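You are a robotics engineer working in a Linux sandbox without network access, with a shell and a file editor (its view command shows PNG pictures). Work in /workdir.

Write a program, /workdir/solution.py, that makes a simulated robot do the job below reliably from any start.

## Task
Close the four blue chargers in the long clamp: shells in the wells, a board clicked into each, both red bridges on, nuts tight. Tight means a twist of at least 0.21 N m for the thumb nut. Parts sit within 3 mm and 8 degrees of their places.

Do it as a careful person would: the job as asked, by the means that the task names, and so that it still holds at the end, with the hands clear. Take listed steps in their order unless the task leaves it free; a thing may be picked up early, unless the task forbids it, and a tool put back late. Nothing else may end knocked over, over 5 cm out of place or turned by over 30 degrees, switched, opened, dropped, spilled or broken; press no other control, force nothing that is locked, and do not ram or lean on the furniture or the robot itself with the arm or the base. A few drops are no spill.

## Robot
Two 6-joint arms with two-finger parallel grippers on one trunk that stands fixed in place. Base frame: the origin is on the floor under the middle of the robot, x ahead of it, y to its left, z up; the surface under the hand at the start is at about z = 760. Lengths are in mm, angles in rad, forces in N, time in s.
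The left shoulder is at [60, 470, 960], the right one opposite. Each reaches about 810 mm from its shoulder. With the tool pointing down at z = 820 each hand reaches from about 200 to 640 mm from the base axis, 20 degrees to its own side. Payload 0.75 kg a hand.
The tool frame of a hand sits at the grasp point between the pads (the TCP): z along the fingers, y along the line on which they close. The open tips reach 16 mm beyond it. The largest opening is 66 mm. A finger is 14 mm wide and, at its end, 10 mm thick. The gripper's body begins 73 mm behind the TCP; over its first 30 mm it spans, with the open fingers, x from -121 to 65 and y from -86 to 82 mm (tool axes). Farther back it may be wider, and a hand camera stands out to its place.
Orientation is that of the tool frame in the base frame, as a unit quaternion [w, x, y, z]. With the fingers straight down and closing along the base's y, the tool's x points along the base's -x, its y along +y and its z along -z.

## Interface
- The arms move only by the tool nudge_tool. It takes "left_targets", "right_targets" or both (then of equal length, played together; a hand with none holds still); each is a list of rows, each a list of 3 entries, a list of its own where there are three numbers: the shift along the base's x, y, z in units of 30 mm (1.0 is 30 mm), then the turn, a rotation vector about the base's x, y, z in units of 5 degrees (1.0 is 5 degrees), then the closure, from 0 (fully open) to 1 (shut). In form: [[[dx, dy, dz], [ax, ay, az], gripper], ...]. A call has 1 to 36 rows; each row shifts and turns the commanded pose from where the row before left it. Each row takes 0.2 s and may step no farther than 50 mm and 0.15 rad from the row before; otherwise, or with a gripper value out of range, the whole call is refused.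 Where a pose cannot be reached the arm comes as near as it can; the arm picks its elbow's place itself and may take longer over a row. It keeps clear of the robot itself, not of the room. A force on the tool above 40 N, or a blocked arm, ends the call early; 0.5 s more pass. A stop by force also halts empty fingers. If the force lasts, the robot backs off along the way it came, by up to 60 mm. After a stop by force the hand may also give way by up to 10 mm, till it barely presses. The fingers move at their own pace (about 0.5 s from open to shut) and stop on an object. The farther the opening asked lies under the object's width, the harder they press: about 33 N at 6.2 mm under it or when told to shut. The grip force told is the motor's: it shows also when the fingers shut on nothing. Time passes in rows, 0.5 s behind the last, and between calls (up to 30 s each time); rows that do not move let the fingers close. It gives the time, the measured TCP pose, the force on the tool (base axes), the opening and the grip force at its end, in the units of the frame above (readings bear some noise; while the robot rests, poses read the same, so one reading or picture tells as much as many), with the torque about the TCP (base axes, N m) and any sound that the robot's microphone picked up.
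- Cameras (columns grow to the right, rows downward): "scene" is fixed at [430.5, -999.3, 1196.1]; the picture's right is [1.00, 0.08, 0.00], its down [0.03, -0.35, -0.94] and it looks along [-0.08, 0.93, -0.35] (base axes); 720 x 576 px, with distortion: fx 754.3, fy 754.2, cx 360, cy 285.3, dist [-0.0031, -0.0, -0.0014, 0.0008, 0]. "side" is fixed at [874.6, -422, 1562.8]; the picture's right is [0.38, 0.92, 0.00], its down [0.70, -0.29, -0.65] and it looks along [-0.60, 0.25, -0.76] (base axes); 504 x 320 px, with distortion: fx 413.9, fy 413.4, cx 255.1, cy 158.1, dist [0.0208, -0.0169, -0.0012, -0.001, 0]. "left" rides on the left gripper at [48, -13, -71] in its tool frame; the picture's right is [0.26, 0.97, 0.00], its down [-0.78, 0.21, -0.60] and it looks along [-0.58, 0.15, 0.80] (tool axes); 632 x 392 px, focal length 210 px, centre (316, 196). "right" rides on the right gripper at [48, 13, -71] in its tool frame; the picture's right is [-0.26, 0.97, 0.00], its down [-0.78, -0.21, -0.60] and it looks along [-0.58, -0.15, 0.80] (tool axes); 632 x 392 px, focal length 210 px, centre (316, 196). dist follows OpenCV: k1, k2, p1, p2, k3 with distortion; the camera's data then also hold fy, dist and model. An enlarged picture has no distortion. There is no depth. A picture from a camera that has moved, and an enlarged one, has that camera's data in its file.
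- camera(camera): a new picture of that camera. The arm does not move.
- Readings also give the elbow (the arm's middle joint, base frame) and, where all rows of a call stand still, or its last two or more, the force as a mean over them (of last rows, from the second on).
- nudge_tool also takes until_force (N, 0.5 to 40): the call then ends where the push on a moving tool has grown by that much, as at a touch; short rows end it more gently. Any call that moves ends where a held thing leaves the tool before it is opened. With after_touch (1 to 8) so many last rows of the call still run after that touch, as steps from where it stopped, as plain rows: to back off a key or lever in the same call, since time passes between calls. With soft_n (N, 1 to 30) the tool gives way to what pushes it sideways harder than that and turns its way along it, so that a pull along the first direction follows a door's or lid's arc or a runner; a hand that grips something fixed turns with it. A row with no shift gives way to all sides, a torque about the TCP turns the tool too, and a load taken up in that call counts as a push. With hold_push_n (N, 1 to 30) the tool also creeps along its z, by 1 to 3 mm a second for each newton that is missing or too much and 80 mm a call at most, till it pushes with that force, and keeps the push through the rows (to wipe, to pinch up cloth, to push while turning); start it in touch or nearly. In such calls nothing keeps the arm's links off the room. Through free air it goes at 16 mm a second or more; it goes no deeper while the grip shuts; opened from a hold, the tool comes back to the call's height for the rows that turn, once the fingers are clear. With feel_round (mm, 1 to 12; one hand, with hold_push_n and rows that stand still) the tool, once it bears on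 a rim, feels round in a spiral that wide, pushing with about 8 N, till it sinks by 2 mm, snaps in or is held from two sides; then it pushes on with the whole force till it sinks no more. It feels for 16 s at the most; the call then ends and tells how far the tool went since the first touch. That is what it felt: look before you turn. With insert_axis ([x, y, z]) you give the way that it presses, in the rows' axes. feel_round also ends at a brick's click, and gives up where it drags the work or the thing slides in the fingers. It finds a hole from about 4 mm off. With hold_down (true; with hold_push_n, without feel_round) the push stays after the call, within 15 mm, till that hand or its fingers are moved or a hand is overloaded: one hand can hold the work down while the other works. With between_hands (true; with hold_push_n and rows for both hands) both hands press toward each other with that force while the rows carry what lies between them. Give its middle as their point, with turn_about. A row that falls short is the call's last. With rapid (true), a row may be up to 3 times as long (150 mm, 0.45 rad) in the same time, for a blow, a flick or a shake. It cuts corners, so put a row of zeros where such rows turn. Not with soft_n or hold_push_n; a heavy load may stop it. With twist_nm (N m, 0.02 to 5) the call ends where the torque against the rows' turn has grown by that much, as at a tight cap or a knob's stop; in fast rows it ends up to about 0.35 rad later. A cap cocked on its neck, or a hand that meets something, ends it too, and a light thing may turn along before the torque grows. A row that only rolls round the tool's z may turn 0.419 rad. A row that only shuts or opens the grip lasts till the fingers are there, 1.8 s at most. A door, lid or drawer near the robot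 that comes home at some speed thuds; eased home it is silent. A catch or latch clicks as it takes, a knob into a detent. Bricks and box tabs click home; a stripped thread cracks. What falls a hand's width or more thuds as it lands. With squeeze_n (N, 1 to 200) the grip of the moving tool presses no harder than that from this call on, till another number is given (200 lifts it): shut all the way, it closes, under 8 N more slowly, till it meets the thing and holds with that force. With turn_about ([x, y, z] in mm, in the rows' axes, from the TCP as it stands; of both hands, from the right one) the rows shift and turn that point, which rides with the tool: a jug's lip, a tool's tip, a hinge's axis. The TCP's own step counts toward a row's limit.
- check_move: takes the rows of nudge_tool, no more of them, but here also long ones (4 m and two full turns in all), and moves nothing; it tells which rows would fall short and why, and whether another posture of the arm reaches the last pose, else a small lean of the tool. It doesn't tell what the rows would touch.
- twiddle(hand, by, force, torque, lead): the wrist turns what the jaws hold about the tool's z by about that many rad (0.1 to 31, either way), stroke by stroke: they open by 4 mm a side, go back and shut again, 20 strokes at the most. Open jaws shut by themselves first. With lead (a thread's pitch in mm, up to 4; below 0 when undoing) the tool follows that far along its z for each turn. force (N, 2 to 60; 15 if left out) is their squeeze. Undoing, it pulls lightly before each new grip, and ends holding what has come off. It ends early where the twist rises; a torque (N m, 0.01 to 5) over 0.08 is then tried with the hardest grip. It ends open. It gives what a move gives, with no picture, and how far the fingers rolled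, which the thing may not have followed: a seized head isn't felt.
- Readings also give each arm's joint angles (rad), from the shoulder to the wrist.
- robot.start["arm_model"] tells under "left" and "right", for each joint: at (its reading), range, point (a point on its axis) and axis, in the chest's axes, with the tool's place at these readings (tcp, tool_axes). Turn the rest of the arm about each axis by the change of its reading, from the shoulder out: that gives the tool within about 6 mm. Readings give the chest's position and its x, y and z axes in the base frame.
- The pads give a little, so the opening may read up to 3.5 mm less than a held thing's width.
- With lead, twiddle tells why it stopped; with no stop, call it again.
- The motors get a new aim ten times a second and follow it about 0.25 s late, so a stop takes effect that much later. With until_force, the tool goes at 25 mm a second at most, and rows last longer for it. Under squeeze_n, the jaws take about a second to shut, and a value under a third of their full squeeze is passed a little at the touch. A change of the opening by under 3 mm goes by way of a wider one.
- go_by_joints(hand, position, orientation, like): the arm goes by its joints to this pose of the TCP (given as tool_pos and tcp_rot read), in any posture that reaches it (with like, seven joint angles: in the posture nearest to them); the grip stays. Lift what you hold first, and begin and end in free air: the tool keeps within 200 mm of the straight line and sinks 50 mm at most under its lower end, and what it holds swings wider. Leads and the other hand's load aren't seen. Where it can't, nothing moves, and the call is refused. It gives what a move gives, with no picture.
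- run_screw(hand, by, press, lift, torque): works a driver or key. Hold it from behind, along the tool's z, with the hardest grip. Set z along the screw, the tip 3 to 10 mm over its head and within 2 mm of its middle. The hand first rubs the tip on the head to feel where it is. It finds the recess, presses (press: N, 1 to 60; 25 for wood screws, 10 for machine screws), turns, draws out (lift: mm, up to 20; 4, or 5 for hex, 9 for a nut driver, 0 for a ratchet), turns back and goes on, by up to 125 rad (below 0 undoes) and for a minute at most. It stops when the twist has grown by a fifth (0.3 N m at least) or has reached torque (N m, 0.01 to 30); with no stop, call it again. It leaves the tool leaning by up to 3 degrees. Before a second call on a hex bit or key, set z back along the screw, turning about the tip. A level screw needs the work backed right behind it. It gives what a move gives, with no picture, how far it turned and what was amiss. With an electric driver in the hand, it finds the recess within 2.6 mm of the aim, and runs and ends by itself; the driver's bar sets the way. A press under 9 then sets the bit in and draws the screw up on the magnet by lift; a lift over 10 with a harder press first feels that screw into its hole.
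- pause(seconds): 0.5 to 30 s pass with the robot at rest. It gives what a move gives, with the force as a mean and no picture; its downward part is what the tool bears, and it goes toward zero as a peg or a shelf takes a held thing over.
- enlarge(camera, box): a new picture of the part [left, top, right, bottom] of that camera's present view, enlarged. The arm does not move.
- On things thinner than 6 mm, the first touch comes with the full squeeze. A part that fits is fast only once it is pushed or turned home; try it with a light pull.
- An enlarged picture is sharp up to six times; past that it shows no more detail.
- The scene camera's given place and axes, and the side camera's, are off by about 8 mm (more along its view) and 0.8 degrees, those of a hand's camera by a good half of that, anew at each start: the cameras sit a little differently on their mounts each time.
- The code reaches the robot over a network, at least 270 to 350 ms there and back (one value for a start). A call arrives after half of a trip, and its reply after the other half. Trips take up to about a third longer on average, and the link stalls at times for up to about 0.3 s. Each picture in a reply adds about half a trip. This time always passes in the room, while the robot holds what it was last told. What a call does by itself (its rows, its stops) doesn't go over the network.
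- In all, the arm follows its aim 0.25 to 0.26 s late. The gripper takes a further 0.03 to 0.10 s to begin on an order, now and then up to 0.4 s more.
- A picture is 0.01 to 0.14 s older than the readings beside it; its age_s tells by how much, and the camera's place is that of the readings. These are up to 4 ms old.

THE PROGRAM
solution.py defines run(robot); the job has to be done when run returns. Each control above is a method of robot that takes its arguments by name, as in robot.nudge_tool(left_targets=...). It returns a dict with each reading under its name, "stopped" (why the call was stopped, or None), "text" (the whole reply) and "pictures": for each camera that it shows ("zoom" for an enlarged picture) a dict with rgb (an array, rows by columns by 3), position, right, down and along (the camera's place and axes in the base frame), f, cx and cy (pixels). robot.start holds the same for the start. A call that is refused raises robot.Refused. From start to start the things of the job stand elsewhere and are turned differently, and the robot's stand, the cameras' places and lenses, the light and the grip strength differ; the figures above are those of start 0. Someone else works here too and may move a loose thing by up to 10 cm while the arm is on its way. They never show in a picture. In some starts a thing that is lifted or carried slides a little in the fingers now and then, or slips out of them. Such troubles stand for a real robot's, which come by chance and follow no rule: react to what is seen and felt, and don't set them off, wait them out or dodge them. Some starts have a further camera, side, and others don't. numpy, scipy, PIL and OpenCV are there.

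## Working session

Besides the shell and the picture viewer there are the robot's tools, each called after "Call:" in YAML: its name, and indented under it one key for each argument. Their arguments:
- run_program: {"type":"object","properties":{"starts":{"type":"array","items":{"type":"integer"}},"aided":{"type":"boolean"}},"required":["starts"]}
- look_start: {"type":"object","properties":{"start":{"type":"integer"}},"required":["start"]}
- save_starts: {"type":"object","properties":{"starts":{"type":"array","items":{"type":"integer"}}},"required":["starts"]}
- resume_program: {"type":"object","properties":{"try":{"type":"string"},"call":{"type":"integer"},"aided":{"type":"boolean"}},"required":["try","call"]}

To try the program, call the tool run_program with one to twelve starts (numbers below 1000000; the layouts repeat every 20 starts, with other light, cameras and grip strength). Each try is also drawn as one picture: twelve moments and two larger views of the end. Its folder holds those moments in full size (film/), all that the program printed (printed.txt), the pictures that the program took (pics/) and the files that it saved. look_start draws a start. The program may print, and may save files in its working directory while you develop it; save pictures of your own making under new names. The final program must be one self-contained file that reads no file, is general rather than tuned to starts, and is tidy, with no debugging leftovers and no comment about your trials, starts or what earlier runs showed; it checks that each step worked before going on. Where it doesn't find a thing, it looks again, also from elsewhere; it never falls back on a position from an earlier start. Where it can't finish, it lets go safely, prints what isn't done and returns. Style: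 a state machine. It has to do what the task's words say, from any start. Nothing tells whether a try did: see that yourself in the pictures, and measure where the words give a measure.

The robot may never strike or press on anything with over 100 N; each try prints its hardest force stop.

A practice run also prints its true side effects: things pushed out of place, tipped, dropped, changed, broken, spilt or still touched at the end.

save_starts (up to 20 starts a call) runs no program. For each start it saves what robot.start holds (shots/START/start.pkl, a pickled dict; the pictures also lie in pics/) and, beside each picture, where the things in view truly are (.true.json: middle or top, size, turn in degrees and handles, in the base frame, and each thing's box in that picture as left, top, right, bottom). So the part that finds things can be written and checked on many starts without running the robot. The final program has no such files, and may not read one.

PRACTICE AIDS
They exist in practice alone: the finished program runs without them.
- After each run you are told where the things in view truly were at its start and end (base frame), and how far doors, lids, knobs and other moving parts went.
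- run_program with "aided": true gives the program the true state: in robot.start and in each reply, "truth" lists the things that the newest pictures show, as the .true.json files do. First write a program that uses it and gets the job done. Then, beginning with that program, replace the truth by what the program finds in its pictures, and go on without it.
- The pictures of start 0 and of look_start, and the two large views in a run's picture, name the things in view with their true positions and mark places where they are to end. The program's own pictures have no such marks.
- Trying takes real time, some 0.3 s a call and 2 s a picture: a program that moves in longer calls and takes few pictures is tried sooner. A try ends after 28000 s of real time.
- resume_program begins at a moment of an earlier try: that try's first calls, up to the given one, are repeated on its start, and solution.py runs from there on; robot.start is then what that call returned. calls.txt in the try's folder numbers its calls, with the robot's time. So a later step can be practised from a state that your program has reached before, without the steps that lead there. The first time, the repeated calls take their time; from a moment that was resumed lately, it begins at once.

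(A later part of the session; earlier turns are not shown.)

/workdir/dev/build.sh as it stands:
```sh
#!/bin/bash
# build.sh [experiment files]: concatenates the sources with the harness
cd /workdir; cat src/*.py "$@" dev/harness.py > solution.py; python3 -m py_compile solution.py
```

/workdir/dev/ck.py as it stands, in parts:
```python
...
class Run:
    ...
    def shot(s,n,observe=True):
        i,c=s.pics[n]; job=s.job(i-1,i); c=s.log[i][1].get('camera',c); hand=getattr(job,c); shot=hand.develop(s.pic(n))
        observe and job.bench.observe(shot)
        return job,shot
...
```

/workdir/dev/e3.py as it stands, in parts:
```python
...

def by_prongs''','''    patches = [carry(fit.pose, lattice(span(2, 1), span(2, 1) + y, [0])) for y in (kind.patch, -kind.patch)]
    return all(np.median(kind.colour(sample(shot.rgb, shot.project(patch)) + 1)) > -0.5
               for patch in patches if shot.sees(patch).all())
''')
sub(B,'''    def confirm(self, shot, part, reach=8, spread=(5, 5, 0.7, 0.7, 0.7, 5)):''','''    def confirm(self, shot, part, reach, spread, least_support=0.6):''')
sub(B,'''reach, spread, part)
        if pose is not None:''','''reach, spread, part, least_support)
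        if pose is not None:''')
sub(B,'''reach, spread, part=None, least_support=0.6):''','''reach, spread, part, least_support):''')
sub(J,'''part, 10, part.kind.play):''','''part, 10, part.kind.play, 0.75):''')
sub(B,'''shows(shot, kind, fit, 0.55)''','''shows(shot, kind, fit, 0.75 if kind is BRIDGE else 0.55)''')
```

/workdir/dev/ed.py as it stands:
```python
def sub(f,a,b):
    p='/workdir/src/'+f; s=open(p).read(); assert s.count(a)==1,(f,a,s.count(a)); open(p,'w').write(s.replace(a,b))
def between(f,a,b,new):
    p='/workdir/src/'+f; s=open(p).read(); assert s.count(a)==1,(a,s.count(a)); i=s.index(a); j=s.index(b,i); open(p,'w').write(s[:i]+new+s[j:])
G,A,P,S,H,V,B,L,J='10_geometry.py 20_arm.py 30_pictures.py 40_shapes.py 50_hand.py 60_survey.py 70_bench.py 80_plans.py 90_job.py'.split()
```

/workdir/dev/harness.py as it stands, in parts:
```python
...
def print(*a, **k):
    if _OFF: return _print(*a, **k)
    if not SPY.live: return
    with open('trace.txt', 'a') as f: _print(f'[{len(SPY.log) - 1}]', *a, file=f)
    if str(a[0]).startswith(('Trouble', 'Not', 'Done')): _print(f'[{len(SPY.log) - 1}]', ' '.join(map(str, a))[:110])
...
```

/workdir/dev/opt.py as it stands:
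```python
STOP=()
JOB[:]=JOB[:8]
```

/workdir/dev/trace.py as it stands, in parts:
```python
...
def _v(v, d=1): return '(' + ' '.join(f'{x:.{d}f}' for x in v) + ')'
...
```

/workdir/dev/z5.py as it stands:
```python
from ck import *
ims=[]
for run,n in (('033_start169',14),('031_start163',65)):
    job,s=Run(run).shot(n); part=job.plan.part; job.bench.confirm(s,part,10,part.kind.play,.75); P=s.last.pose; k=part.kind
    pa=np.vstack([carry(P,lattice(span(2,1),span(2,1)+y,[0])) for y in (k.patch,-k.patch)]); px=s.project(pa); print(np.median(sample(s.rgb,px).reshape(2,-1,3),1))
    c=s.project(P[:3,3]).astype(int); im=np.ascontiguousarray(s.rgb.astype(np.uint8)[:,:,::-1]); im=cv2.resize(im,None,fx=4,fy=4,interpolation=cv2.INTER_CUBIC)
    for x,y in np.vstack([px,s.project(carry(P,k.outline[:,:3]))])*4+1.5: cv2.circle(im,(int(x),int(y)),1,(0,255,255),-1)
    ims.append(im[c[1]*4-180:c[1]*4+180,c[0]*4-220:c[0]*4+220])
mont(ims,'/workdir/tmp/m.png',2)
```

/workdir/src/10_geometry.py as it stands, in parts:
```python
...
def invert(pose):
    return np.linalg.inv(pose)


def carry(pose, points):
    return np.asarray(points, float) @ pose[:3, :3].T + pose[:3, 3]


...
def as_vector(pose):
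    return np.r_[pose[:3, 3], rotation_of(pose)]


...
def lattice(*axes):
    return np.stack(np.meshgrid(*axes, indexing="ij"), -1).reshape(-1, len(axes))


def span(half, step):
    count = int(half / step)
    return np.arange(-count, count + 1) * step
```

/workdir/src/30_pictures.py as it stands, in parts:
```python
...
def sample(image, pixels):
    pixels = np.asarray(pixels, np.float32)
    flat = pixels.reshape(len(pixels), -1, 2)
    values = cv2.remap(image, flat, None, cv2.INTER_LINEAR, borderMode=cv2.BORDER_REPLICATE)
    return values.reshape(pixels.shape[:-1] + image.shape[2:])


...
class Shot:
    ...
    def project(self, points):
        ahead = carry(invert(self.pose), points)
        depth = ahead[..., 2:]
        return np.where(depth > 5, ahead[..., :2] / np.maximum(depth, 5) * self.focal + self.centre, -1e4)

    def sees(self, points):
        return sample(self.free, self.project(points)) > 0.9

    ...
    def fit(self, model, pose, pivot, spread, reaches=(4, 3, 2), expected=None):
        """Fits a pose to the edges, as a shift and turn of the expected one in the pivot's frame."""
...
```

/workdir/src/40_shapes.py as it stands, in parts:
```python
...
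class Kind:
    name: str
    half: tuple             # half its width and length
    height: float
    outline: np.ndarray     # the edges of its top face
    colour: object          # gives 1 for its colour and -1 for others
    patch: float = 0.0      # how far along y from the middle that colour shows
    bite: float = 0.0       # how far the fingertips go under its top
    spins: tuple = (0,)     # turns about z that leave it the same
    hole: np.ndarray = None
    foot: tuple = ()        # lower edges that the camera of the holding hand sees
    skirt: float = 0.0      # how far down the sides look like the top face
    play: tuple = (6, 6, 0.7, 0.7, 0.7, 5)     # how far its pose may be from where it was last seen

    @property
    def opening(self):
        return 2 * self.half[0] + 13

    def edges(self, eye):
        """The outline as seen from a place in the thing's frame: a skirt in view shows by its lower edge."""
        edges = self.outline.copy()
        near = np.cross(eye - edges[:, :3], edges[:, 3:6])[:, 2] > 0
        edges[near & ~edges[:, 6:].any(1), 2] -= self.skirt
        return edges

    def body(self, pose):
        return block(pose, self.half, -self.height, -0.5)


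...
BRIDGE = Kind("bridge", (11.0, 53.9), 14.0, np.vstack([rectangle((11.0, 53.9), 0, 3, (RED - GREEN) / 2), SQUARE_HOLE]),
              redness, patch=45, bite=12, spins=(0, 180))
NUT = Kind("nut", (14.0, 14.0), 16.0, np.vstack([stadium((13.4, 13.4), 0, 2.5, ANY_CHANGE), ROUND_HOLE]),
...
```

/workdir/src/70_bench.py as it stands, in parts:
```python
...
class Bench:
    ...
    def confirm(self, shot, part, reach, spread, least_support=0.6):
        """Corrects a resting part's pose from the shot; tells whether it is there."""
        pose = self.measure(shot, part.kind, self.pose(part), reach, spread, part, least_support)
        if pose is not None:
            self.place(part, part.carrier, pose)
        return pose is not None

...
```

View /workdir/tmp/m.png

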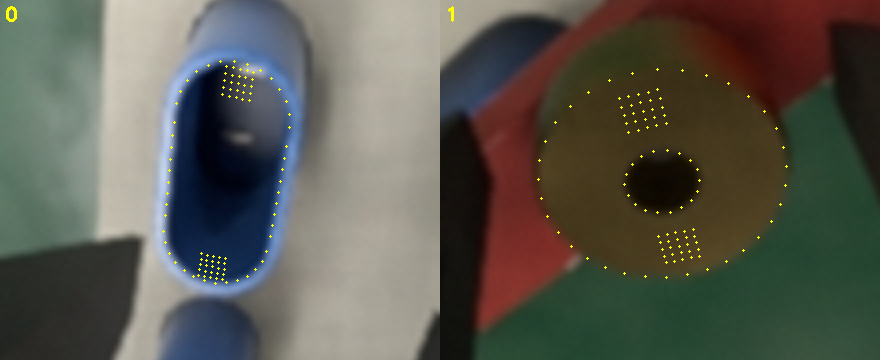

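```bash
cd /workdir/dev; cat > e4.py <<'E'
from ed import *
between(B,'''    patches = [carry(fit.pose''','''

def by_prongs''','''    patches = carry(fit.pose, lattice(span(2, 1), np.add.outer([kind.patch, -kind.patch], span(2, 1)).ravel(), [0]))
    colours = kind.colour(sample(shot.rgb, shot.project(patches)) + 1)[shot.sees(patches)]
    return bool(np.sum(colours + 0.4) >= 0)
''')
sub(B,'''    def confirm(self, shot, part, reach, spread, least_support=0.6):''','''    def confirm(self, shot, part, reach, spread):''')
sub(B,'''reach, spread, part, least_support)
        if pose is not None:''','''reach, spread, part, part.kind.least_support)
        if pose is not None:''')
sub(J,'''part, 10, part.kind.play, 0.75):''','''part, 10, part.kind.play):''')
sub(B,'''0.75 if kind is BRIDGE else 0.55)''','''kind.least_support)''')
sub(S,'''    play: tuple = (6, 6, 0.7, 0.7, 0.7, 5)     # how far its pose may be from where it was last seen
''','''    play: tuple = (6, 6, 0.7, 0.7, 0.7, 5)     # how far its pose may be from where it was last seen
    least_support: float = 0.55                 # the share of its outline that a picture must bear out
''')
sub(S,'''spins=(0, 180))''','''spins=(0, 180), least_support=0.75)''')
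E
python3 e4.py; sed -i 's/,\.75)/)/' z5.py; python3 z5.py; cd ..; grep -n "nut\|Nut\|NUT" runs/031_start163/trace.txt | sed -n 8,40p | cut -c1-150 | grep -v confirm; grep -B3 -A3 "met something" runs/031*/trace.txt | cut -c1-260
```

```text
   confirm p0 shell True s0.95/46 moved (-0.1 0.5 -0.7 -0.3 0.0 -0.2) at (26.9 -29.5 32.3) 
[[21.51 44.94 80.88]
 [68.44 74.39 81.06]]
   confirm p0 nut True s0.60/52 moved (-0.2 -0.4 -0.0 0.0 -0.5 0.0) at (-0.5 -64.5 58.9) 
[[60.56 49.   24.32]
 [76.09 61.66 32.66]]
94:[650] == 11 nut right cost 0 tilt 0 along 0 from (468 -237 776) to clamp (0 -65 59)
108:[758] Trouble: the nut is not yet tight.
120:[849] Trouble: a board popped under the load, so the nut was slackened.
132:[920] Trouble: a board popped under the load, so the nut was slackened.
144:[989] Trouble: a board popped under the load, so the nut was slackened.
154:[1041] Done: the four chargers are closed in the clamp and both nuts are tight.
runs/031_start167/trace.txt-[1047]    missed p84 tray s0.22/64
runs/031_start167/trace.txt-[1047]    confirm p84 nut True s1.00/52 moved (2.3 -6.5 -0.4 0.6 -2.5 -0.0) at (539.5 -58.8 775.6) notray
runs/031_start167/trace.txt-[1056]    lower n8 met=True [-1.2 -2.0 z11.5 F2] [0.3 -1.3 z10.7 F4] [1.8 0.7 z9.6 F3] [3.0 1.5 z8.9 F8] [1.8 0.8 z8.7 F4] [0.6 -1.0 z8.8 F4] [1.2 -1.1 z8.9 F10]
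runs/031_start167/trace.txt:[1056] Trouble: the fingers met something over the nut.
runs/031_start167/trace.txt-[1060] == 11 nut right cost 53 tilt 16 along -2 from (540 -59 776) to None (310 -200 776)
runs/031_start167/trace.txt-[1062]    confirm p85 nut True s1.00/52 moved (0.3 0.2 -0.1 -0.1 0.6 -0.0) at (539.8 -58.6 775.5) notray
runs/031_start167/trace.txt-[1070]    lower n8 met=False [-0.3 -1.1 z19.3 F2] [0.7 -0.6 z14.9 F3] [0.9 -0.6 z11.8 F3] [1.3 -0.5 z7.6 F1] [0.5 0.3 z4.1 F2] [-0.2 0.2 z1.5 F2] [-0.5 0.2 z-0.2 F2]
```

```bash
cd /workdir; for f in runs/031*/trace.txt; do grep -A1 "heard pop" $f | grep -v "heard pop" | grep -v "^--" | awk '{print $2}' ; done | sort | uniq -c; grep -h "heard" runs/031*/trace.txt runs/033*/trace.txt | awk '{print $3,$4}' | sort | uniq -c; echo "STOP=()" > dev/opt.py; cat >> dev/trace.py <<'E'
_bp = by_prongs
def by_prongs(shot, pose):
    r = _bp(shot, pose)
    if r is not pose: print('   zoom', _v(as_vector(invert(pose) @ r)))
    return r
E
dev/build.sh dev/opt.py dev/trace.py
```

```text
      6 AFTER
     22 rolls
     27 pop 
      1 pop, pop
```

Call:
run_program:
  starts: [180,183,184,185,187,190,191,193,195,196,197,199]
  aided: true

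```text
start 180: the program ran to its end; ended at 1918 s after 1053 calls; force stops 0; side effects: none; picture: runs/034_start180/film.png
truly, at the start (base frame, mm): blue shell middle [457.0, 19.0, 793.0], turned -87.0 degrees; blue shell middle [460.0, -41.0, 793.0], turned -87.0 degrees; blue shell middle [463.0, -101.0, 793.0], turned -87.0 degrees; blue shell middle [466.0, -160.0, 793.0], turned -87.0 degrees; red bridge middle [536.0, -129.0, 767.0], turned -73.0 degrees; red bridge middle [313.0, 7.0, 767.0], turned 101.0 degrees; tested board middle [403.0, 17.0, 791.0], turned -87.0 degrees; tested board middle [406.0, -43.0, 791.0], turned -87.0 degrees; tested board middle [409.0, -103.0, 791.0], turned -87.0 degrees; tested board middle [412.0, -163.0, 791.0], turned -87.0 degrees; thumb nut middle [383.0, -379.0, 768.0], turned -62.0 degrees; thumb nut middle [390.0, -282.0, 768.0], turned 133.0 degrees; grey kit tray middle [434.0, -72.0, 774.0], turned -87.0 degrees; test button middle [594.0, 22.0, 787.0], slid to -0.0 (shut 0.0, open 3.0); tester power button middle [594.0, -25.0, 787.0], slid to -0.0 (shut 0.0, open 3.0); usb test plug middle [553.0, -75.0, 764.0], turned -90.0 degrees
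truly, at the end (base frame, mm): blue shell middle [460.0, -480.0, 792.0], turned -90.0 degrees; blue shell middle [461.0, -408.0, 792.0], turned -90.0 degrees; blue shell middle [460.0, -350.0, 792.0], turned -90.0 degrees; blue shell middle [461.0, -279.0, 792.0], turned -90.0 degrees; red bridge middle [461.0, -445.0, 831.0], turned -90.0 degrees; red bridge middle [461.0, -315.0, 831.0], turned 89.0 degrees; tested board middle [460.0, -480.0, 804.0], turned -90.0 degrees; tested board middle [461.0, -408.0, 804.0], turned -90.0 degrees; tested board middle [460.0, -350.0, 804.0], turned -92.0 degrees; tested board middle [461.0, -279.0, 804.0], turned -90.0 degrees; thumb nut middle [460.0, -315.0, 847.0], turned -150.0 degrees; thumb nut middle [460.0, -445.0, 847.0], turned -105.0 degrees; screw tub middle [540.0, 400.0, 888.0], turned -90.0 degrees; rubber stamp middle [540.0, 550.0, 889.0], turned -90.0 degrees; sponge middle [680.0, 400.0, 866.0]; ink pad middle [604.0, 560.0, 857.0], turned -90.0 degrees
truly, parts that move: test button slides from 0 (shut) to 3 (open) mm: -0 at the start, -0 to -0 on the way, -0 at the end; tester power button slides from 0 (shut) to 3 (open) mm: -0 at the start, -0 to -0 on the way, -0 at the end
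[145] Trouble: the fingers sank too far down the shell.
[160] Trouble: the fingers sank too far down the shell.
[431] Trouble: the bridge is not where it was.
[657] Trouble: a board popped under the load, so the nut was slackened.
[730] Trouble: a board popped under the load, so the nut was slackened.
[805] Trouble: a board popped under the load, so the nut was slackened.
[876] Trouble: a board popped under the load, so the nut was slackened.
[1053] Done: the four chargers are closed in the clamp and both nuts are tight.
real time 2499 calls 1053 pics 78

start 183: the program ran to its end; ended at 1523 s after 798 calls; force stops 0; side effects: none; picture: runs/034_start183/film.png
truly, at the start (base frame, mm): blue shell middle [404.0, 7.0, 793.0], turned -103.0 degrees; blue shell middle [391.0, -51.0, 793.0], turned -103.0 degrees; blue shell middle [378.0, -110.0, 793.0], turned -103.0 degrees; blue shell middle [365.0, -168.0, 793.0], turned -103.0 degrees; red bridge middle [353.0, 136.0, 767.0], turned -32.0 degrees; red bridge middle [351.0, -371.0, 767.0], turned 82.0 degrees; tested board middle [352.0, 19.0, 791.0], turned -102.0 degrees; tested board middle [339.0, -39.0, 791.0], turned -102.0 degrees; tested board middle [326.0, -98.0, 791.0], turned -102.0 degrees; tested board middle [312.0, -156.0, 791.0], turned -102.0 degrees; thumb nut middle [480.0, -133.0, 768.0], turned 25.0 degrees; thumb nut middle [467.0, -233.0, 768.0], turned 178.0 degrees; grey kit tray middle [358.0, -74.0, 774.0], turned -103.0 degrees; test button middle [544.0, 22.0, 787.0], slid to -0.0 (shut 0.0, open 3.0); tester power button middle [544.0, -25.0, 787.0], slid to -0.0 (shut 0.0, open 3.0); usb test plug middle [503.0, -75.0, 764.0], turned -90.0 degrees
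truly, at the end (base frame, mm): blue shell middle [410.0, -482.0, 792.0], turned -90.0 degrees; blue shell middle [411.0, -410.0, 792.0], turned -90.0 degrees; blue shell middle [411.0, -350.0, 792.0], turned -90.0 degrees; blue shell middle [411.0, -280.0, 792.0], turned -90.0 degrees; red bridge middle [410.0, -314.0, 831.0], turned -90.0 degrees; red bridge middle [411.0, -445.0, 831.0], turned -91.0 degrees; tested board middle [410.0, -482.0, 804.0], turned -89.0 degrees; tested board middle [411.0, -410.0, 804.0], turned -91.0 degrees; tested board middle [411.0, -350.0, 804.0], turned -90.0 degrees; tested board middle [411.0, -280.0, 804.0], turned -89.0 degrees; thumb nut middle [410.0, -315.0, 847.0], turned -134.0 degrees; thumb nut middle [410.0, -445.0, 847.0], turned 25.0 degrees; screw tub middle [490.0, 400.0, 888.0], turned -90.0 degrees; rubber stamp middle [490.0, 550.0, 889.0], turned -90.0 degrees; sponge middle [630.0, 400.0, 866.0]; ink pad middle [554.0, 560.0, 857.0], turned -90.0 degrees
truly, parts that move: test button slides from 0 (shut) to 3 (open) mm: -0 at the start, -0 to -0 on the way, -0 at the end; tester power button slides from 0 (shut) to 3 (open) mm: -0 at the start, -0 to -0 on the way, -0 at the end
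[299] Trouble: the board stopped 33 mm over its seat.
[726] Trouble: a board popped under the load, so the nut was slackened.
[798] Done: the four chargers are closed in the clamp and both nuts are tight.
real time 2037 calls 798 pics 71

start 184: the program ran to its end; ended at 2745 s after 1537 calls; force stops 0; side effects: none; picture: runs/034_start184/film.png
truly, at the start (base frame, mm): blue shell middle [472.0, 130.0, 793.0], turned -90.0 degrees; blue shell middle [472.0, 70.0, 793.0], turned -90.0 degrees; blue shell middle [472.0, 10.0, 793.0], turned -90.0 degrees; blue shell middle [472.0, -50.0, 793.0], turned -90.0 degrees; red bridge middle [317.0, 66.0, 767.0], turned -81.0 degrees; red bridge middle [349.0, -181.0, 767.0], turned -98.0 degrees; tested board middle [418.0, 130.0, 791.0], turned -90.0 degrees; tested board middle [418.0, 70.0, 791.0], turned -90.0 degrees; tested board middle [418.0, 10.0, 791.0], turned -90.0 degrees; tested board middle [418.0, -50.0, 791.0], turned -90.0 degrees; thumb nut middle [563.0, -124.0, 768.0], turned -166.0 degrees; thumb nut middle [375.0, -412.0, 768.0], turned 173.0 degrees; grey kit tray middle [445.0, 40.0, 774.0], turned -90.0 degrees; test button middle [594.0, 122.0, 787.0], slid to -0.0 (shut 0.0, open 3.0); tester power button middle [594.0, 75.0, 787.0], slid to -0.0 (shut 0.0, open 3.0); usb test plug middle [553.0, 25.0, 764.0], turned -90.0 degrees
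truly, at the end (base frame, mm): blue shell middle [460.0, -382.0, 792.0], turned -92.0 degrees; blue shell middle [461.0, -309.0, 792.0], turned -91.0 degrees; blue shell middle [460.0, -252.0, 792.0], turned -92.0 degrees; blue shell middle [461.0, -179.0, 792.0], turned -91.0 degrees; red bridge middle [460.0, -345.0, 832.0], turned -94.0 degrees; red bridge middle [461.0, -215.0, 831.0], turned -90.0 degrees; tested board middle [460.0, -382.0, 804.0], turned -92.0 degrees; tested board middle [461.0, -309.0, 804.0], turned -88.0 degrees; tested board middle [460.0, -252.0, 804.0], turned -94.0 degrees; tested board middle [461.0, -179.0, 804.0], turned -90.0 degrees; thumb nut middle [459.0, -345.0, 847.0], turned 6.0 degrees; thumb nut middle [460.0, -215.0, 847.0], turned 16.0 degrees; grey kit tray middle [445.0, 38.0, 774.0], turned -89.0 degrees
truly, parts that move: test button slides from 0 (shut) to 3 (open) mm: -0 at the start, -0 to -0 on the way, -0 at the end; tester power button slides from 0 (shut) to 3 (open) mm: -0 at the start, -0 to -0 on the way, -0 at the end
[119] Trouble: the shell stopped 9 mm over its seat.
[158] Trouble: the fingers sank too far down the shell.
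[234] Trouble: the shell stopped 10 mm over its seat.
[332] Trouble: the board stopped 32 mm over its seat.
[403] Trouble: the board stopped 33 mm over its seat.
[418] Trouble: the board stopped 34 mm over its seat.
[493] Trouble: the board stopped 15 mm over its seat.
[506] Trouble: the board stopped 15 mm over its seat.
[620] Trouble: the board stopped 15 mm over its seat.
[921] Trouble: the right arm was stopped: stopped in row 9 (right hand): the held thing left the tool; the commanded
[921] Trouble: the nut has slipped out of the fingers.
[988] Trouble: the nut lies askew in the fingers.
[1009] Trouble: the nut is not seen in its seat.
[1401] Trouble: the nut is not yet tight.
[1488] Trouble: the nut is not yet tight.
[1496] Trouble: the nut is not seen in its seat.
[1516] Trouble: no nut was found within reach.
[1535] Trouble: no nut was found within reach.
[1537] Not done: 1 x nut.
real time 3327 calls 1537 pics 149

start 185: the program ran to its end; ended at 1992 s after 1070 calls; force stops 0; side effects: none; picture: runs/034_start185/film.png
truly, at the start (base frame, mm): blue shell middle [434.0, 226.0, 793.0], turned -87.0 degrees; blue shell middle [436.0, 166.0, 793.0], turned -87.0 degrees; blue shell middle [439.0, 106.0, 793.0], turned -87.0 degrees; blue shell middle [442.0, 46.0, 793.0], turned -87.0 degrees; red bridge middle [287.0, 109.0, 767.0], turned -130.0 degrees; red bridge middle [284.0, -188.0, 767.0], turned -166.0 degrees; tested board middle [380.0, 223.0, 791.0], turned -87.0 degrees; tested board middle [383.0, 163.0, 791.0], turned -87.0 degrees; tested board middle [385.0, 103.0, 791.0], turned -87.0 degrees; tested board middle [388.0, 43.0, 791.0], turned -87.0 degrees; thumb nut middle [316.0, -101.0, 768.0], turned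 -7.0 degrees; thumb nut middle [257.0, -260.0, 768.0], turned -99.0 degrees; grey kit tray middle [411.0, 134.0, 774.0], turned -87.0 degrees; test button middle [544.0, 172.0, 787.0], slid to -0.0 (shut 0.0, open 3.0); tester power button middle [544.0, 125.0, 787.0], slid to -0.0 (shut 0.0, open 3.0); charger tester middle [595.0, 200.0, 810.0], turned -90.0 degrees
truly, at the end (base frame, mm): blue shell middle [411.0, -331.0, 792.0], turned -90.0 degrees; blue shell middle [411.0, -259.0, 792.0], turned -90.0 degrees; blue shell middle [410.0, -202.0, 792.0], turned -91.0 degrees; blue shell middle [410.0, -127.0, 792.0], turned -91.0 degrees; red bridge middle [410.0, -295.0, 831.0], turned -90.0 degrees; red bridge middle [411.0, -164.0, 831.0], turned -91.0 degrees; tested board middle [411.0, -332.0, 804.0], turned -88.0 degrees; tested board middle [411.0, -259.0, 804.0], turned -90.0 degrees; tested board middle [410.0, -202.0, 804.0], turned -90.0 degrees; tested board middle [410.0, -127.0, 804.0], turned -90.0 degrees; thumb nut middle [410.0, -295.0, 847.0], turned -146.0 degrees; thumb nut middle [410.0, -165.0, 847.0], turned 117.0 degrees; grey kit tray middle [416.0, 138.0, 774.0], turned -84.0 degrees; test button middle [544.0, 172.0, 787.0], slid to -0.0 (shut 0.0, open 3.0); tester power button middle [544.0, 125.0, 787.0], slid to -0.0 (shut 0.0, open 3.0); charger tester middle [595.0, 200.0, 810.0], turned -90.0 degrees
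truly, parts that move: test button slides from 0 (shut) to 3 (open) mm: -0 at the start, -0 to -0 on the way, -0 at the end; tester power button slides from 0 (shut) to 3 (open) mm: -0 at the start, -0 to -0 on the way, -0 at the end
[294] Trouble: the fingers sank too far down the board.
[409] Trouble: the fingers sank too far down the board.
[422] Trouble: the fingers sank too far down the board.
[498] Trouble: the board stopped 17 mm over its seat.
[511] Trouble: the board stopped 18 mm over its seat.
[890] Trouble: a board popped under the load, so the nut was slackened.
[1070] Done: the four chargers are closed in the clamp and both nuts are tight.
real time 2560 calls 1070 pics 90

start 187: the program ran to its end; ended at 2733 s after 1595 calls; force stops 0; side effects: none; picture: runs/034_start187/film.png
truly, at the start (base frame, mm): blue shell middle [472.0, 230.0, 793.0], turned -90.0 degrees; blue shell middle [472.0, 170.0, 793.0], turned -90.0 degrees; blue shell middle [472.0, 110.0, 793.0], turned -90.0 degrees; blue shell middle [472.0, 50.0, 793.0], turned -90.0 degrees; red bridge middle [355.0, 53.0, 767.0], turned -97.0 degrees; red bridge middle [351.0, -133.0, 767.0], turned -83.0 degrees; tested board middle [418.0, 230.0, 791.0], turned -90.0 degrees; tested board middle [418.0, 170.0, 791.0], turned -90.0 degrees; tested board middle [418.0, 110.0, 791.0], turned -90.0 degrees; tested board middle [418.0, 50.0, 791.0], turned -90.0 degrees; thumb nut middle [534.0, -51.0, 768.0], turned 81.0 degrees; thumb nut middle [390.0, -236.0, 768.0], turned -94.0 degrees; grey kit tray middle [445.0, 140.0, 774.0], turned -90.0 degrees; tester power button middle [594.0, 175.0, 787.0], slid to -0.0 (shut 0.0, open 3.0); usb test plug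 middle [553.0, 125.0, 764.0], turned -90.0 degrees; test button middle [594.0, 222.0, 787.0], slid to -0.0 (shut 0.0, open 3.0)
truly, at the end (base frame, mm): blue shell middle [461.0, -77.0, 792.0], turned -90.0 degrees; blue shell middle [460.0, -280.0, 792.0], turned -91.0 degrees; blue shell middle [461.0, -207.0, 792.0], turned -91.0 degrees; blue shell middle [460.0, -151.0, 792.0], turned -90.0 degrees; red bridge middle [461.0, -244.0, 831.0], turned -90.0 degrees; red bridge middle [461.0, -115.0, 831.0], turned -91.0 degrees; tested board middle [460.0, -280.0, 804.0], turned -90.0 degrees; tested board middle [461.0, -207.0, 804.0], turned -89.0 degrees; tested board middle [460.0, -151.0, 804.0], turned -91.0 degrees; tested board middle [461.0, -77.0, 804.0], turned -90.0 degrees; thumb nut middle [460.0, -115.0, 847.0], turned 25.0 degrees; thumb nut middle [460.0, -245.0, 847.0], turned 19.0 degrees; grey kit tray middle [445.0, 141.0, 774.0], turned -90.0 degrees; test button middle [594.0, 222.0, 787.0], slid to -0.0 (shut 0.0, open 3.0)
truly, parts that move: tester power button slides from 0 (shut) to 3 (open) mm: -0 at the start, -0 to -0 on the way, -0 at the end; test button slides from 0 (shut) to 3 (open) mm: -0 at the start, -0 to -0 on the way, -0 at the end
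[76] Trouble: the shell stopped 8 mm over its seat.
[215] Trouble: the shell stopped 18 mm over its seat.
[323] Trouble: the shell stopped 6 mm over its seat.
[342] Trouble: the shell stopped 5 mm over its seat.
[361] Trouble: the shell stopped 7 mm over its seat.
[383] Trouble: the shell stopped 6 mm over its seat.
[402] Trouble: the shell stopped 6 mm over its seat.
[424] Trouble: the shell stopped 8 mm over its seat.
[457] Trouble: the fingers sank too far down the board.
[495] Trouble: the board stopped 32 mm over its seat.
[512] Trouble: the board stopped 32 mm over its seat.
[532] Trouble: the board stopped 35 mm over its seat.
[799] Trouble: the board stopped 17 mm over its seat.
[937] Trouble: the right arm was stopped: stopped in row 10 (right hand): the held thing left the tool; the commande
[937] Trouble: the bridge has slipped out of the fingers.
[1005] Trouble: the right arm was stopped: stopped in row 9 (right hand): the held thing left the tool; the commanded
[1005] Trouble: the nut has slipped out of the fingers.
[1156] Trouble: a board popped under the load, so the nut was slackened.
[1218] Trouble: a board popped under the load, so the nut was slackened.
[1285] Trouble: a board popped under the load, so the nut was slackened.
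[1351] Trouble: a board popped under the load, so the nut was slackened.
[1421] Trouble: a board popped under the load, so the nut was slackened.
[1595] Done: the four chargers are closed in the clamp and both nuts are tight.
real time 3234 calls 1595 pics 130

start 190: the program ran to its end; ended at 1824 s after 1022 calls; force stops 0; side effects: none; picture: runs/034_start190/film.png
truly, at the start (base frame, mm): blue shell middle [415.0, 142.0, 793.0], turned -94.0 degrees; blue shell middle [410.0, 82.0, 793.0], turned -94.0 degrees; blue shell middle [406.0, 22.0, 793.0], turned -94.0 degrees; blue shell middle [402.0, -38.0, 793.0], turned -94.0 degrees; red bridge middle [273.0, 130.0, 767.0], turned -74.0 degrees; red bridge middle [296.0, -165.0, 767.0], turned 130.0 degrees; tested board middle [361.0, 145.0, 791.0], turned -94.0 degrees; tested board middle [357.0, 86.0, 791.0], turned -94.0 degrees; tested board middle [352.0, 26.0, 791.0], turned -94.0 degrees; tested board middle [348.0, -34.0, 791.0], turned -94.0 degrees; thumb nut middle [288.0, -384.0, 768.0], turned 153.0 degrees; thumb nut middle [504.0, -207.0, 768.0], turned -32.0 degrees; grey kit tray middle [381.0, 54.0, 774.0], turned -94.0 degrees; usb test plug middle [503.0, 25.0, 764.0], turned -90.0 degrees; tester power button middle [544.0, 75.0, 787.0], slid to -0.0 (shut 0.0, open 3.0); test button middle [544.0, 122.0, 787.0], slid to -0.0 (shut 0.0, open 3.0)
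truly, at the end (base frame, mm): blue shell middle [411.0, -381.0, 792.0], turned -90.0 degrees; blue shell middle [411.0, -309.0, 792.0], turned -90.0 degrees; blue shell middle [410.0, -252.0, 792.0], turned -90.0 degrees; blue shell middle [411.0, -178.0, 792.0], turned -89.0 degrees; red bridge middle [411.0, -344.0, 831.0], turned -91.0 degrees; red bridge middle [409.0, -215.0, 831.0], turned 90.0 degrees; tested board middle [411.0, -381.0, 804.0], turned -88.0 degrees; tested board middle [411.0, -309.0, 804.0], turned -92.0 degrees; tested board middle [410.0, -252.0, 804.0], turned -89.0 degrees; tested board middle [411.0, -178.0, 804.0], turned -91.0 degrees; thumb nut middle [410.0, -215.0, 847.0], turned 17.0 degrees; thumb nut middle [410.0, -345.0, 847.0], turned 117.0 degrees; screw tub middle [490.0, 500.0, 888.0], turned -90.0 degrees; grey kit tray middle [383.0, 53.0, 774.0], turned -93.0 degrees; test button middle [544.0, 122.0, 787.0], slid to -0.0 (shut 0.0, open 3.0)
truly, parts that move: tester power button slides from 0 (shut) to 3 (open) mm: -0 at the start, -0 to -0 on the way, -0 at the end; test button slides from 0 (shut) to 3 (open) mm: -0 at the start, -0 to -0 on the way, -0 at the end
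[120] Trouble: the shell stopped 8 mm over its seat.
[157] Trouble: the fingers sank too far down the shell.
[235] Trouble: the shell stopped 9 mm over its seat.
[872] Trouble: a board popped under the load, so the nut was slackened.
[947] Trouble: a board popped under the load, so the nut was slackened.
[1022] Done: the four chargers are closed in the clamp and both nuts are tight.
real time 2439 calls 1022 pics 81

start 191: the program ran to its end; ended at 1711 s after 981 calls; force stops 0; side effects: none; picture: runs/034_start191/film.png
truly, at the start (base frame, mm): blue shell middle [422.0, 130.0, 793.0], turned -90.0 degrees; blue shell middle [422.0, 70.0, 793.0], turned -90.0 degrees; blue shell middle [422.0, 10.0, 793.0], turned -90.0 degrees; blue shell middle [422.0, -50.0, 793.0], turned -90.0 degrees; red bridge middle [289.0, 123.0, 767.0], turned -107.0 degrees; red bridge middle [286.0, -135.0, 767.0], turned 69.0 degrees; tested board middle [368.0, 130.0, 791.0], turned -90.0 degrees; tested board middle [368.0, 70.0, 791.0], turned -90.0 degrees; tested board middle [368.0, 10.0, 791.0], turned -90.0 degrees; tested board middle [368.0, -50.0, 791.0], turned -90.0 degrees; thumb nut middle [480.0, -164.0, 768.0], turned -150.0 degrees; thumb nut middle [295.0, -336.0, 768.0], turned -141.0 degrees; grey kit tray middle [395.0, 40.0, 774.0], turned -90.0 degrees; test button middle [544.0, 122.0, 787.0], slid to -0.0 (shut 0.0, open 3.0); tester power button middle [544.0, 75.0, 787.0], slid to -0.0 (shut 0.0, open 3.0); usb test plug middle [503.0, 25.0, 764.0], turned -90.0 degrees
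truly, at the end (base frame, mm): blue shell middle [410.0, -379.0, 792.0], turned -90.0 degrees; blue shell middle [411.0, -309.0, 792.0], turned -90.0 degrees; blue shell middle [410.0, -251.0, 792.0], turned -90.0 degrees; blue shell middle [411.0, -178.0, 792.0], turned -91.0 degrees; red bridge middle [410.0, -345.0, 831.0], turned -90.0 degrees; red bridge middle [411.0, -214.0, 831.0], turned 89.0 degrees; tested board middle [410.0, -379.0, 804.0], turned -87.0 degrees; tested board middle [411.0, -309.0, 804.0], turned -90.0 degrees; tested board middle [410.0, -251.0, 804.0], turned -90.0 degrees; tested board middle [411.0, -178.0, 804.0], turned -92.0 degrees; thumb nut middle [410.0, -345.0, 847.0], turned 136.0 degrees; thumb nut middle [410.0, -215.0, 847.0], turned 83.0 degrees; screw tub middle [490.0, 500.0, 888.0], turned -90.0 degrees; grey kit tray middle [396.0, 39.0, 774.0], turned -90.0 degrees; test button middle [544.0, 122.0, 787.0], slid to -0.0 (shut 0.0, open 3.0); tester power button middle [544.0, 75.0, 787.0], slid to -0.0 (shut 0.0, open 3.0)
truly, parts that move: test button slides from 0 (shut) to 3 (open) mm: -0 at the start, -0 to -0 on the way, -0 at the end; tester power button slides from 0 (shut) to 3 (open) mm: -0 at the start, -0 to -0 on the way, -0 at the end
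[41] Trouble: the shell stopped 16 mm over its seat.
[762] Trouble: a board popped under the load, so the nut was slackened.
[830] Trouble: a board popped under the load, so the nut was slackened.
[981] Done: the four chargers are closed in the clamp and both nuts are tight.
real time 2301 calls 981 pics 84

start 193: the program ran to its end; ended at 2545 s after 1479 calls; force stops 0; side effects: none; picture: runs/034_start193/film.png
truly, at the start (base frame, mm): blue shell middle [401.0, 96.0, 793.0], turned -90.0 degrees; blue shell middle [401.0, 36.0, 793.0], turned -90.0 degrees; blue shell middle [401.0, -24.0, 793.0], turned -90.0 degrees; blue shell middle [401.0, -84.0, 793.0], turned -90.0 degrees; red bridge middle [270.0, 141.0, 767.0], turned 62.0 degrees; red bridge middle [271.0, -31.0, 767.0], turned 67.0 degrees; tested board middle [347.0, 96.0, 791.0], turned -90.0 degrees; tested board middle [347.0, 36.0, 791.0], turned -90.0 degrees; tested board middle [347.0, -24.0, 791.0], turned -90.0 degrees; tested board middle [347.0, -84.0, 791.0], turned -90.0 degrees; thumb nut middle [471.0, -99.0, 768.0], turned -150.0 degrees; thumb nut middle [332.0, -245.0, 768.0], turned -43.0 degrees; grey kit tray middle [374.0, 6.0, 774.0], turned -90.0 degrees; tester power button middle [544.0, 75.0, 787.0], slid to -0.0 (shut 0.0, open 3.0); test button middle [544.0, 122.0, 787.0], slid to -0.0 (shut 0.0, open 3.0); usb test plug middle [503.0, 25.0, 764.0], turned -90.0 degrees
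truly, at the end (base frame, mm): blue shell middle [410.0, -383.0, 792.0], turned -89.0 degrees; blue shell middle [411.0, -307.0, 792.0], turned -90.0 degrees; blue shell middle [410.0, -250.0, 792.0], turned -90.0 degrees; blue shell middle [411.0, -177.0, 792.0], turned -90.0 degrees; red bridge middle [411.0, -345.0, 831.0], turned 90.0 degrees; red bridge middle [411.0, -215.0, 831.0], turned -91.0 degrees; tested board middle [410.0, -383.0, 804.0], turned -89.0 degrees; tested board middle [411.0, -307.0, 804.0], turned -92.0 degrees; tested board middle [410.0, -250.0, 804.0], turned -91.0 degrees; tested board middle [411.0, -177.0, 804.0], turned -92.0 degrees; thumb nut middle [410.0, -345.0, 847.0], turned 126.0 degrees; thumb nut middle [410.0, -215.0, 847.0], turned -168.0 degrees; screw tub middle [490.0, 500.0, 888.0], turned -90.0 degrees; test button middle [544.0, 122.0, 787.0], slid to -0.0 (shut 0.0, open 3.0); grey kit tray middle [375.0, 7.0, 774.0], turned -90.0 degrees; rubber stamp middle [490.0, 650.0, 889.0], turned -90.0 degrees
truly, parts that move: tester power button slides from 0 (shut) to 3 (open) mm: -0 at the start, -0 to -0 on the way, -0 at the end; test button slides from 0 (shut) to 3 (open) mm: -0 at the start, -0 to -0 on the way, -0 at the end
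[498] Trouble: the bridge stopped 6 mm over its seat.
[654] Trouble: a board popped under the load, so the nut was slackened.
[729] Trouble: a board popped under the load, so the nut was slackened.
[806] Trouble: a board popped under the load, so the nut was slackened.
[877] Trouble: a board popped under the load, so the nut was slackened.
[1060] Trouble: a board popped under the load, so the nut was slackened.
[1135] Trouble: a board popped under the load, so the nut was slackened.
[1210] Trouble: a board popped under the load, so the nut was slackened.
[1277] Trouble: a board popped under the load, so the nut was slackened.
[1347] Trouble: a board popped under the load, so the nut was slackened.
[1423] Trouble: a board popped under the load, so the nut was slackened.
[1479] Done: the four chargers are closed in the clamp and both nuts are tight.
real time 3056 calls 1479 pics 96

start 195: the program ran to its end; ended at 3691 s after 2164 calls; force stops 0; side effects: none; picture: runs/034_start195/film.png
truly, at the start (base frame, mm): blue shell middle [419.0, 114.0, 793.0], turned -84.0 degrees; blue shell middle [425.0, 55.0, 793.0], turned -84.0 degrees; blue shell middle [432.0, -5.0, 793.0], turned -84.0 degrees; blue shell middle [439.0, -65.0, 793.0], turned -84.0 degrees; red bridge middle [264.0, 83.0, 767.0], turned -107.0 degrees; red bridge middle [368.0, 209.0, 767.0], turned -7.0 degrees; tested board middle [365.0, 108.0, 791.0], turned -83.0 degrees; tested board middle [372.0, 48.0, 791.0], turned -83.0 degrees; tested board middle [378.0, -11.0, 791.0], turned -83.0 degrees; tested board middle [385.0, -71.0, 791.0], turned -83.0 degrees; thumb nut middle [305.0, -396.0, 768.0], turned -85.0 degrees; thumb nut middle [286.0, -63.0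, 768.0], turned -89.0 degrees; grey kit tray middle [402.0, 22.0, 774.0], turned -84.0 degrees; tester power button middle [544.0, 75.0, 787.0], slid to -0.0 (shut 0.0, open 3.0); test button middle [544.0, 122.0, 787.0], slid to -0.0 (shut 0.0, open 3.0); usb test plug middle [503.0, 25.0, 764.0], turned -90.0 degrees
truly, at the end (base frame, mm): blue shell middle [410.0, -381.0, 792.0], turned -87.0 degrees; blue shell middle [411.0, -308.0, 792.0], turned -90.0 degrees; blue shell middle [410.0, -250.0, 792.0], turned -91.0 degrees; blue shell middle [411.0, -179.0, 792.0], turned -90.0 degrees; red bridge middle [411.0, -215.0, 831.0], turned 90.0 degrees; red bridge middle [410.0, -345.0, 831.0], turned -93.0 degrees; tested board middle [410.0, -382.0, 804.0], turned -87.0 degrees; tested board middle [411.0, -308.0, 804.0], turned -90.0 degrees; tested board middle [410.0, -250.0, 804.0], turned -90.0 degrees; tested board middle [411.0, -179.0, 804.0], turned -90.0 degrees; thumb nut middle [410.0, -345.0, 847.0], turned 136.0 degrees; thumb nut middle [410.0, -215.0, 847.0], turned 130.0 degrees; test button middle [544.0, 122.0, 787.0], slid to -0.0 (shut 0.0, open 3.0); grey kit tray middle [404.0, 23.0, 774.0], turned -84.0 degrees
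truly, parts that move: tester power button slides from 0 (shut) to 3 (open) mm: -0 at the start, -0 to -0 on the way, -0 at the end; test button slides from 0 (shut) to 3 (open) mm: -0 at the start, -0 to -0 on the way, -0 at the end
[196] Trouble: the shell stopped 8 mm over its seat.
[208] Trouble: the shell stopped 18 mm over its seat.
[465] Trouble: the board stopped 14 mm over its seat.
[476] Trouble: the board stopped 15 mm over its seat.
[492] Trouble: the board stopped 15 mm over its seat.
[933] Trouble: a board popped under the load, so the nut was slackened.
[1001] Trouble: a board popped under the load, so the nut was slackened.
[1064] Trouble: a board popped under the load, so the nut was slackened.
[1136] Trouble: a board popped under the load, so the nut was slackened.
[1196] Trouble: a board popped under the load, so the nut was slackened.
[1260] Trouble: a board popped under the load, so the nut was slackened.
[1335] Trouble: a board popped under the load, so the nut was slackened.
[1405] Trouble: a board popped under the load, so the nut was slackened.
[1478] Trouble: a board popped under the load, so the nut was slackened.
[1556] Trouble: a board popped under the load, so the nut was slackened.
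[1625] Trouble: a board popped under the load, so the nut was slackened.
[1691] Trouble: a board popped under the load, so the nut was slackened.
[1765] Trouble: a board popped under the load, so the nut was slackened.
[1837] Trouble: a board popped under the load, so the nut was slackened.
[1896] Trouble: a board popped under the load, so the nut was slackened.
[1972] Trouble: a board popped under the load, so the nut was slackened.
[2043] Trouble: a board popped under the load, so the nut was slackened.
[2110] Trouble: a board popped under the load, so the nut was slackened.
[2164] Done: the four chargers are closed in the clamp and both nuts are tight.
real time 3901 calls 2164 pics 138

start 196: the program ran to its end; ended at 1628 s after 1117 calls; force stops 0; side effects: none; picture: runs/034_start196/film.png
truly, at the start (base frame, mm): blue shell middle [436.0, 102.0, 793.0], turned -92.0 degrees; blue shell middle [434.0, 42.0, 793.0], turned -92.0 degrees; blue shell middle [432.0, -18.0, 793.0], turned -92.0 degrees; blue shell middle [430.0, -78.0, 793.0], turned -92.0 degrees; red bridge middle [283.0, -53.0, 767.0], turned -136.0 degrees; red bridge middle [322.0, -158.0, 767.0], turned -165.0 degrees; tested board middle [382.0, 104.0, 791.0], turned -92.0 degrees; tested board middle [380.0, 44.0, 791.0], turned -92.0 degrees; tested board middle [378.0, -16.0, 791.0], turned -92.0 degrees; tested board middle [376.0, -76.0, 791.0], turned -92.0 degrees; thumb nut middle [270.0, -230.0, 768.0], turned -104.0 degrees; thumb nut middle [460.0, -271.0, 768.0], turned 122.0 degrees; grey kit tray middle [406.0, 13.0, 774.0], turned -92.0 degrees; test button middle [544.0, 72.0, 787.0], slid to -0.0 (shut 0.0, open 3.0); fitted charger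 board middle [567.0, -114.0, 770.0], turned -105.0 degrees; tester power button middle [544.0, 25.0, 787.0], slid to -0.0 (shut 0.0, open 3.0)
truly, at the end (base frame, mm): blue shell middle [411.0, -432.0, 792.0], turned -90.0 degrees; blue shell middle [410.0, -359.0, 792.0], turned -90.0 degrees; blue shell middle [410.0, -301.0, 792.0], turned -90.0 degrees; blue shell middle [411.0, -227.0, 792.0], turned -90.0 degrees; red bridge middle [283.0, -53.0, 767.0], turned -136.0 degrees; red bridge middle [322.0, -158.0, 767.0], turned -165.0 degrees; tested board middle [383.0, 103.0, 791.0], turned -92.0 degrees; tested board middle [381.0, 43.0, 791.0], turned -92.0 degrees; tested board middle [379.0, -17.0, 791.0], turned -92.0 degrees; tested board middle [411.0, -227.0, 804.0], turned -89.0 degrees; thumb nut middle [270.0, -230.0, 768.0], turned -104.0 degrees; thumb nut middle [460.0, -271.0, 768.0], turned 122.0 degrees; screw tub middle [490.0, 450.0, 888.0], turned -90.0 degrees; rubber stamp middle [490.0, 600.0, 889.0], turned -90.0 degrees; sponge middle [630.0, 450.0, 866.0]; grey kit tray middle [407.0, 12.0, 774.0], turned -92.0 degrees
truly, parts that move: test button slides from 0 (shut) to 3 (open) mm: -0 at the start, -0 to -0 on the way, -0 at the end; tester power button slides from 0 (shut) to 3 (open) mm: -0 at the start, -0 to -0 on the way, -0 at the end
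[158] Trouble: the shell stopped 7 mm over its seat.
[179] Trouble: the shell stopped 10 mm over its seat.
[315] Trouble: a board is not clicked home.
[348] Trouble: a board is not clicked home.
[383] Trouble: a board is not clicked home.
[416] Trouble: a board is not clicked home.
[449] Trouble: a board is not clicked home.
[482] Trouble: a board is not clicked home.
[515] Trouble: a board is not clicked home.
[548] Trouble: a board is not clicked home.
[581] Trouble: a board is not clicked home.
[617] Trouble: a board is not clicked home.
[654] Trouble: a board is not clicked home.
[686] Trouble: a board is not clicked home.
[719] Trouble: a board is not clicked home.
[753] Trouble: a board is not clicked home.
[786] Trouble: a board is not clicked home.
[818] Trouble: a board is not clicked home.
[852] Trouble: a board is not clicked home.
[885] Trouble: a board is not clicked home.
[918] Trouble: a board is not clicked home.
[951] Trouble: a board is not clicked home.
[984] Trouble: a board is not clicked home.
[1016] Trouble: a board is not clicked home.
[1048] Trouble: a board is not clicked home.
[1082] Trouble: a board is not clicked home.
[1115] Trouble: a board is not clicked home.
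[1117] Not done: 4 x board.
[1117] Not done: 2 x bridge.
[1117] Not done: 2 x nut.
real time 1913 calls 1117 pics 58

start 197: the program ran to its end; ended at 2835 s after 1601 calls; force stops 0; side effects: none; picture: runs/034_start197/film.png
truly, at the start (base frame, mm): blue shell middle [415.0, 196.0, 793.0], turned -90.0 degrees; blue shell middle [415.0, 136.0, 793.0], turned -90.0 degrees; blue shell middle [414.0, 76.0, 793.0], turned -90.0 degrees; blue shell middle [414.0, 16.0, 793.0], turned -90.0 degrees; red bridge middle [292.0, -168.0, 767.0], turned -164.0 degrees; red bridge middle [276.0, 12.0, 767.0], turned -69.0 degrees; tested board middle [361.0, 196.0, 791.0], turned -90.0 degrees; tested board middle [361.0, 136.0, 791.0], turned -90.0 degrees; tested board middle [360.0, 76.0, 791.0], turned -90.0 degrees; tested board middle [360.0, 16.0, 791.0], turned -90.0 degrees; thumb nut middle [474.0, -91.0, 768.0], turned 4.0 degrees; thumb nut middle [308.0, -262.0, 768.0], turned 119.0 degrees; grey kit tray middle [387.0, 106.0, 774.0], turned -90.0 degrees; fitted charger board middle [567.0, -14.0, 770.0], turned -105.0 degrees; usb test plug middle [503.0, 75.0, 764.0], turned -90.0 degrees; charger middle [578.0, -17.0, 770.0], turned -105.0 degrees
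truly, at the end (base frame, mm): blue shell middle [410.0, -259.0, 792.0], turned -90.0 degrees; blue shell middle [410.0, -202.0, 792.0], turned -91.0 degrees; blue shell middle [411.0, -332.0, 792.0], turned -91.0 degrees; blue shell middle [411.0, -129.0, 792.0], turned -90.0 degrees; red bridge middle [411.0, -294.0, 831.0], turned -91.0 degrees; red bridge middle [411.0, -164.0, 831.0], turned -90.0 degrees; tested board middle [411.0, -332.0, 804.0], turned -90.0 degrees; tested board middle [410.0, -259.0, 804.0], turned -90.0 degrees; tested board middle [410.0, -202.0, 804.0], turned -89.0 degrees; tested board middle [411.0, -129.0, 804.0], turned -90.0 degrees; thumb nut middle [410.0, -295.0, 847.0], turned -120.0 degrees; thumb nut middle [410.0, -165.0, 847.0], turned -15.0 degrees; screw tub middle [490.0, 550.0, 888.0], turned -90.0 degrees; grey kit tray middle [390.0, 103.0, 774.0], turned -90.0 degrees; test button middle [544.0, 172.0, 787.0], slid to -0.0 (shut 0.0, open 3.0); tester power button middle [544.0, 125.0, 787.0], slid to -0.0 (shut 0.0, open 3.0)
truly, parts that move: test button slides from 0 (shut) to 3 (open) mm: -0 at the start, -0 to -0 on the way, -0 at the end; tester power button slides from 0 (shut) to 3 (open) mm: -0 at the start, -0 to -0 on the way, -0 at the end
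[59] Trouble: the fingers sank too far down the shell.
[389] Trouble: the board stopped 18 mm over its seat.
[768] Trouble: a board popped under the load, so the nut was slackened.
[854] Trouble: a board popped under the load, so the nut was slackened.
[939] Trouble: a board popped under the load, so the nut was slackened.
[1010] Trouble: a board popped under the load, so the nut was slackened.
[1094] Trouble: a board popped under the load, so the nut was slackened.
[1179] Trouble: a board popped under the load, so the nut was slackened.
[1262] Trouble: a board popped under the load, so the nut was slackened.
[1343] Trouble: a board popped under the load, so the nut was slackened.
[1420] Trouble: a board popped under the load, so the nut was slackened.
[1601] Done: the four chargers are closed in the clamp and both nuts are tight.
real time 3287 calls 1601 pics 106

start 199: the program ran to its end; ended at 1942 s after 1016 calls; force stops 0; side effects: none; picture: runs/034_start199/film.png
truly, at the start (base frame, mm): blue shell middle [430.0, 214.0, 793.0], turned -89.0 degrees; blue shell middle [431.0, 154.0, 793.0], turned -89.0 degrees; blue shell middle [432.0, 94.0, 793.0], turned -89.0 degrees; blue shell middle [433.0, 34.0, 793.0], turned -89.0 degrees; red bridge middle [374.0, 341.0, 767.0], turned -157.0 degrees; red bridge middle [293.0, 6.0, 767.0], turned -119.0 degrees; tested board middle [376.0, 213.0, 791.0], turned -89.0 degrees; tested board middle [377.0, 153.0, 791.0], turned -89.0 degrees; tested board middle [378.0, 93.0, 791.0], turned -89.0 degrees; tested board middle [379.0, 33.0, 791.0], turned -89.0 degrees; thumb nut middle [327.0, -219.0, 768.0], turned -19.0 degrees; thumb nut middle [355.0, -354.0, 768.0], turned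 -51.0 degrees; grey kit tray middle [405.0, 123.0, 774.0], turned -89.0 degrees; usb test plug middle [503.0, 125.0, 764.0], turned -90.0 degrees; tester power button middle [544.0, 175.0, 787.0], slid to -0.0 (shut 0.0, open 3.0); test button middle [544.0, 222.0, 787.0], slid to -0.0 (shut 0.0, open 3.0)
truly, at the end (base frame, mm): blue shell middle [411.0, -79.0, 792.0], turned -90.0 degrees; blue shell middle [411.0, -281.0, 792.0], turned -90.0 degrees; blue shell middle [411.0, -208.0, 792.0], turned -91.0 degrees; blue shell middle [411.0, -149.0, 792.0], turned -90.0 degrees; red bridge middle [411.0, -245.0, 831.0], turned -90.0 degrees; red bridge middle [411.0, -115.0, 831.0], turned 90.0 degrees; tested board middle [411.0, -281.0, 804.0], turned -90.0 degrees; tested board middle [411.0, -208.0, 804.0], turned -90.0 degrees; tested board middle [411.0, -149.0, 804.0], turned -89.0 degrees; tested board middle [411.0, -79.0, 804.0], turned -88.0 degrees; thumb nut middle [410.0, -245.0, 847.0], turned -155.0 degrees; thumb nut middle [410.0, -115.0, 847.0], turned -170.0 degrees; grey kit tray middle [401.0, 124.0, 774.0], turned -88.0 degrees; test button middle [544.0, 222.0, 787.0], slid to -0.0 (shut 0.0, open 3.0); tester power button middle [544.0, 175.0, 787.0], slid to -0.0 (shut 0.0, open 3.0); usb test plug middle [503.0, 125.0, 764.0], turned -90.0 degrees
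truly, parts that move: tester power button slides from 0 (shut) to 3 (open) mm: -0 at the start, -0 to -0 on the way, -0 at the end; test button slides from 0 (shut) to 3 (open) mm: -0 at the start, -0 to -0 on the way, -0 at the end
[235] Trouble: the shell stopped 16 mm over its seat.
[342] Trouble: the board stopped 15 mm over its seat.
[969] Trouble: a board popped under the load, so the nut was slackened.
[1016] Done: the four chargers are closed in the clamp and both nuts are tight.
real time 2475 calls 1016 pics 90
```

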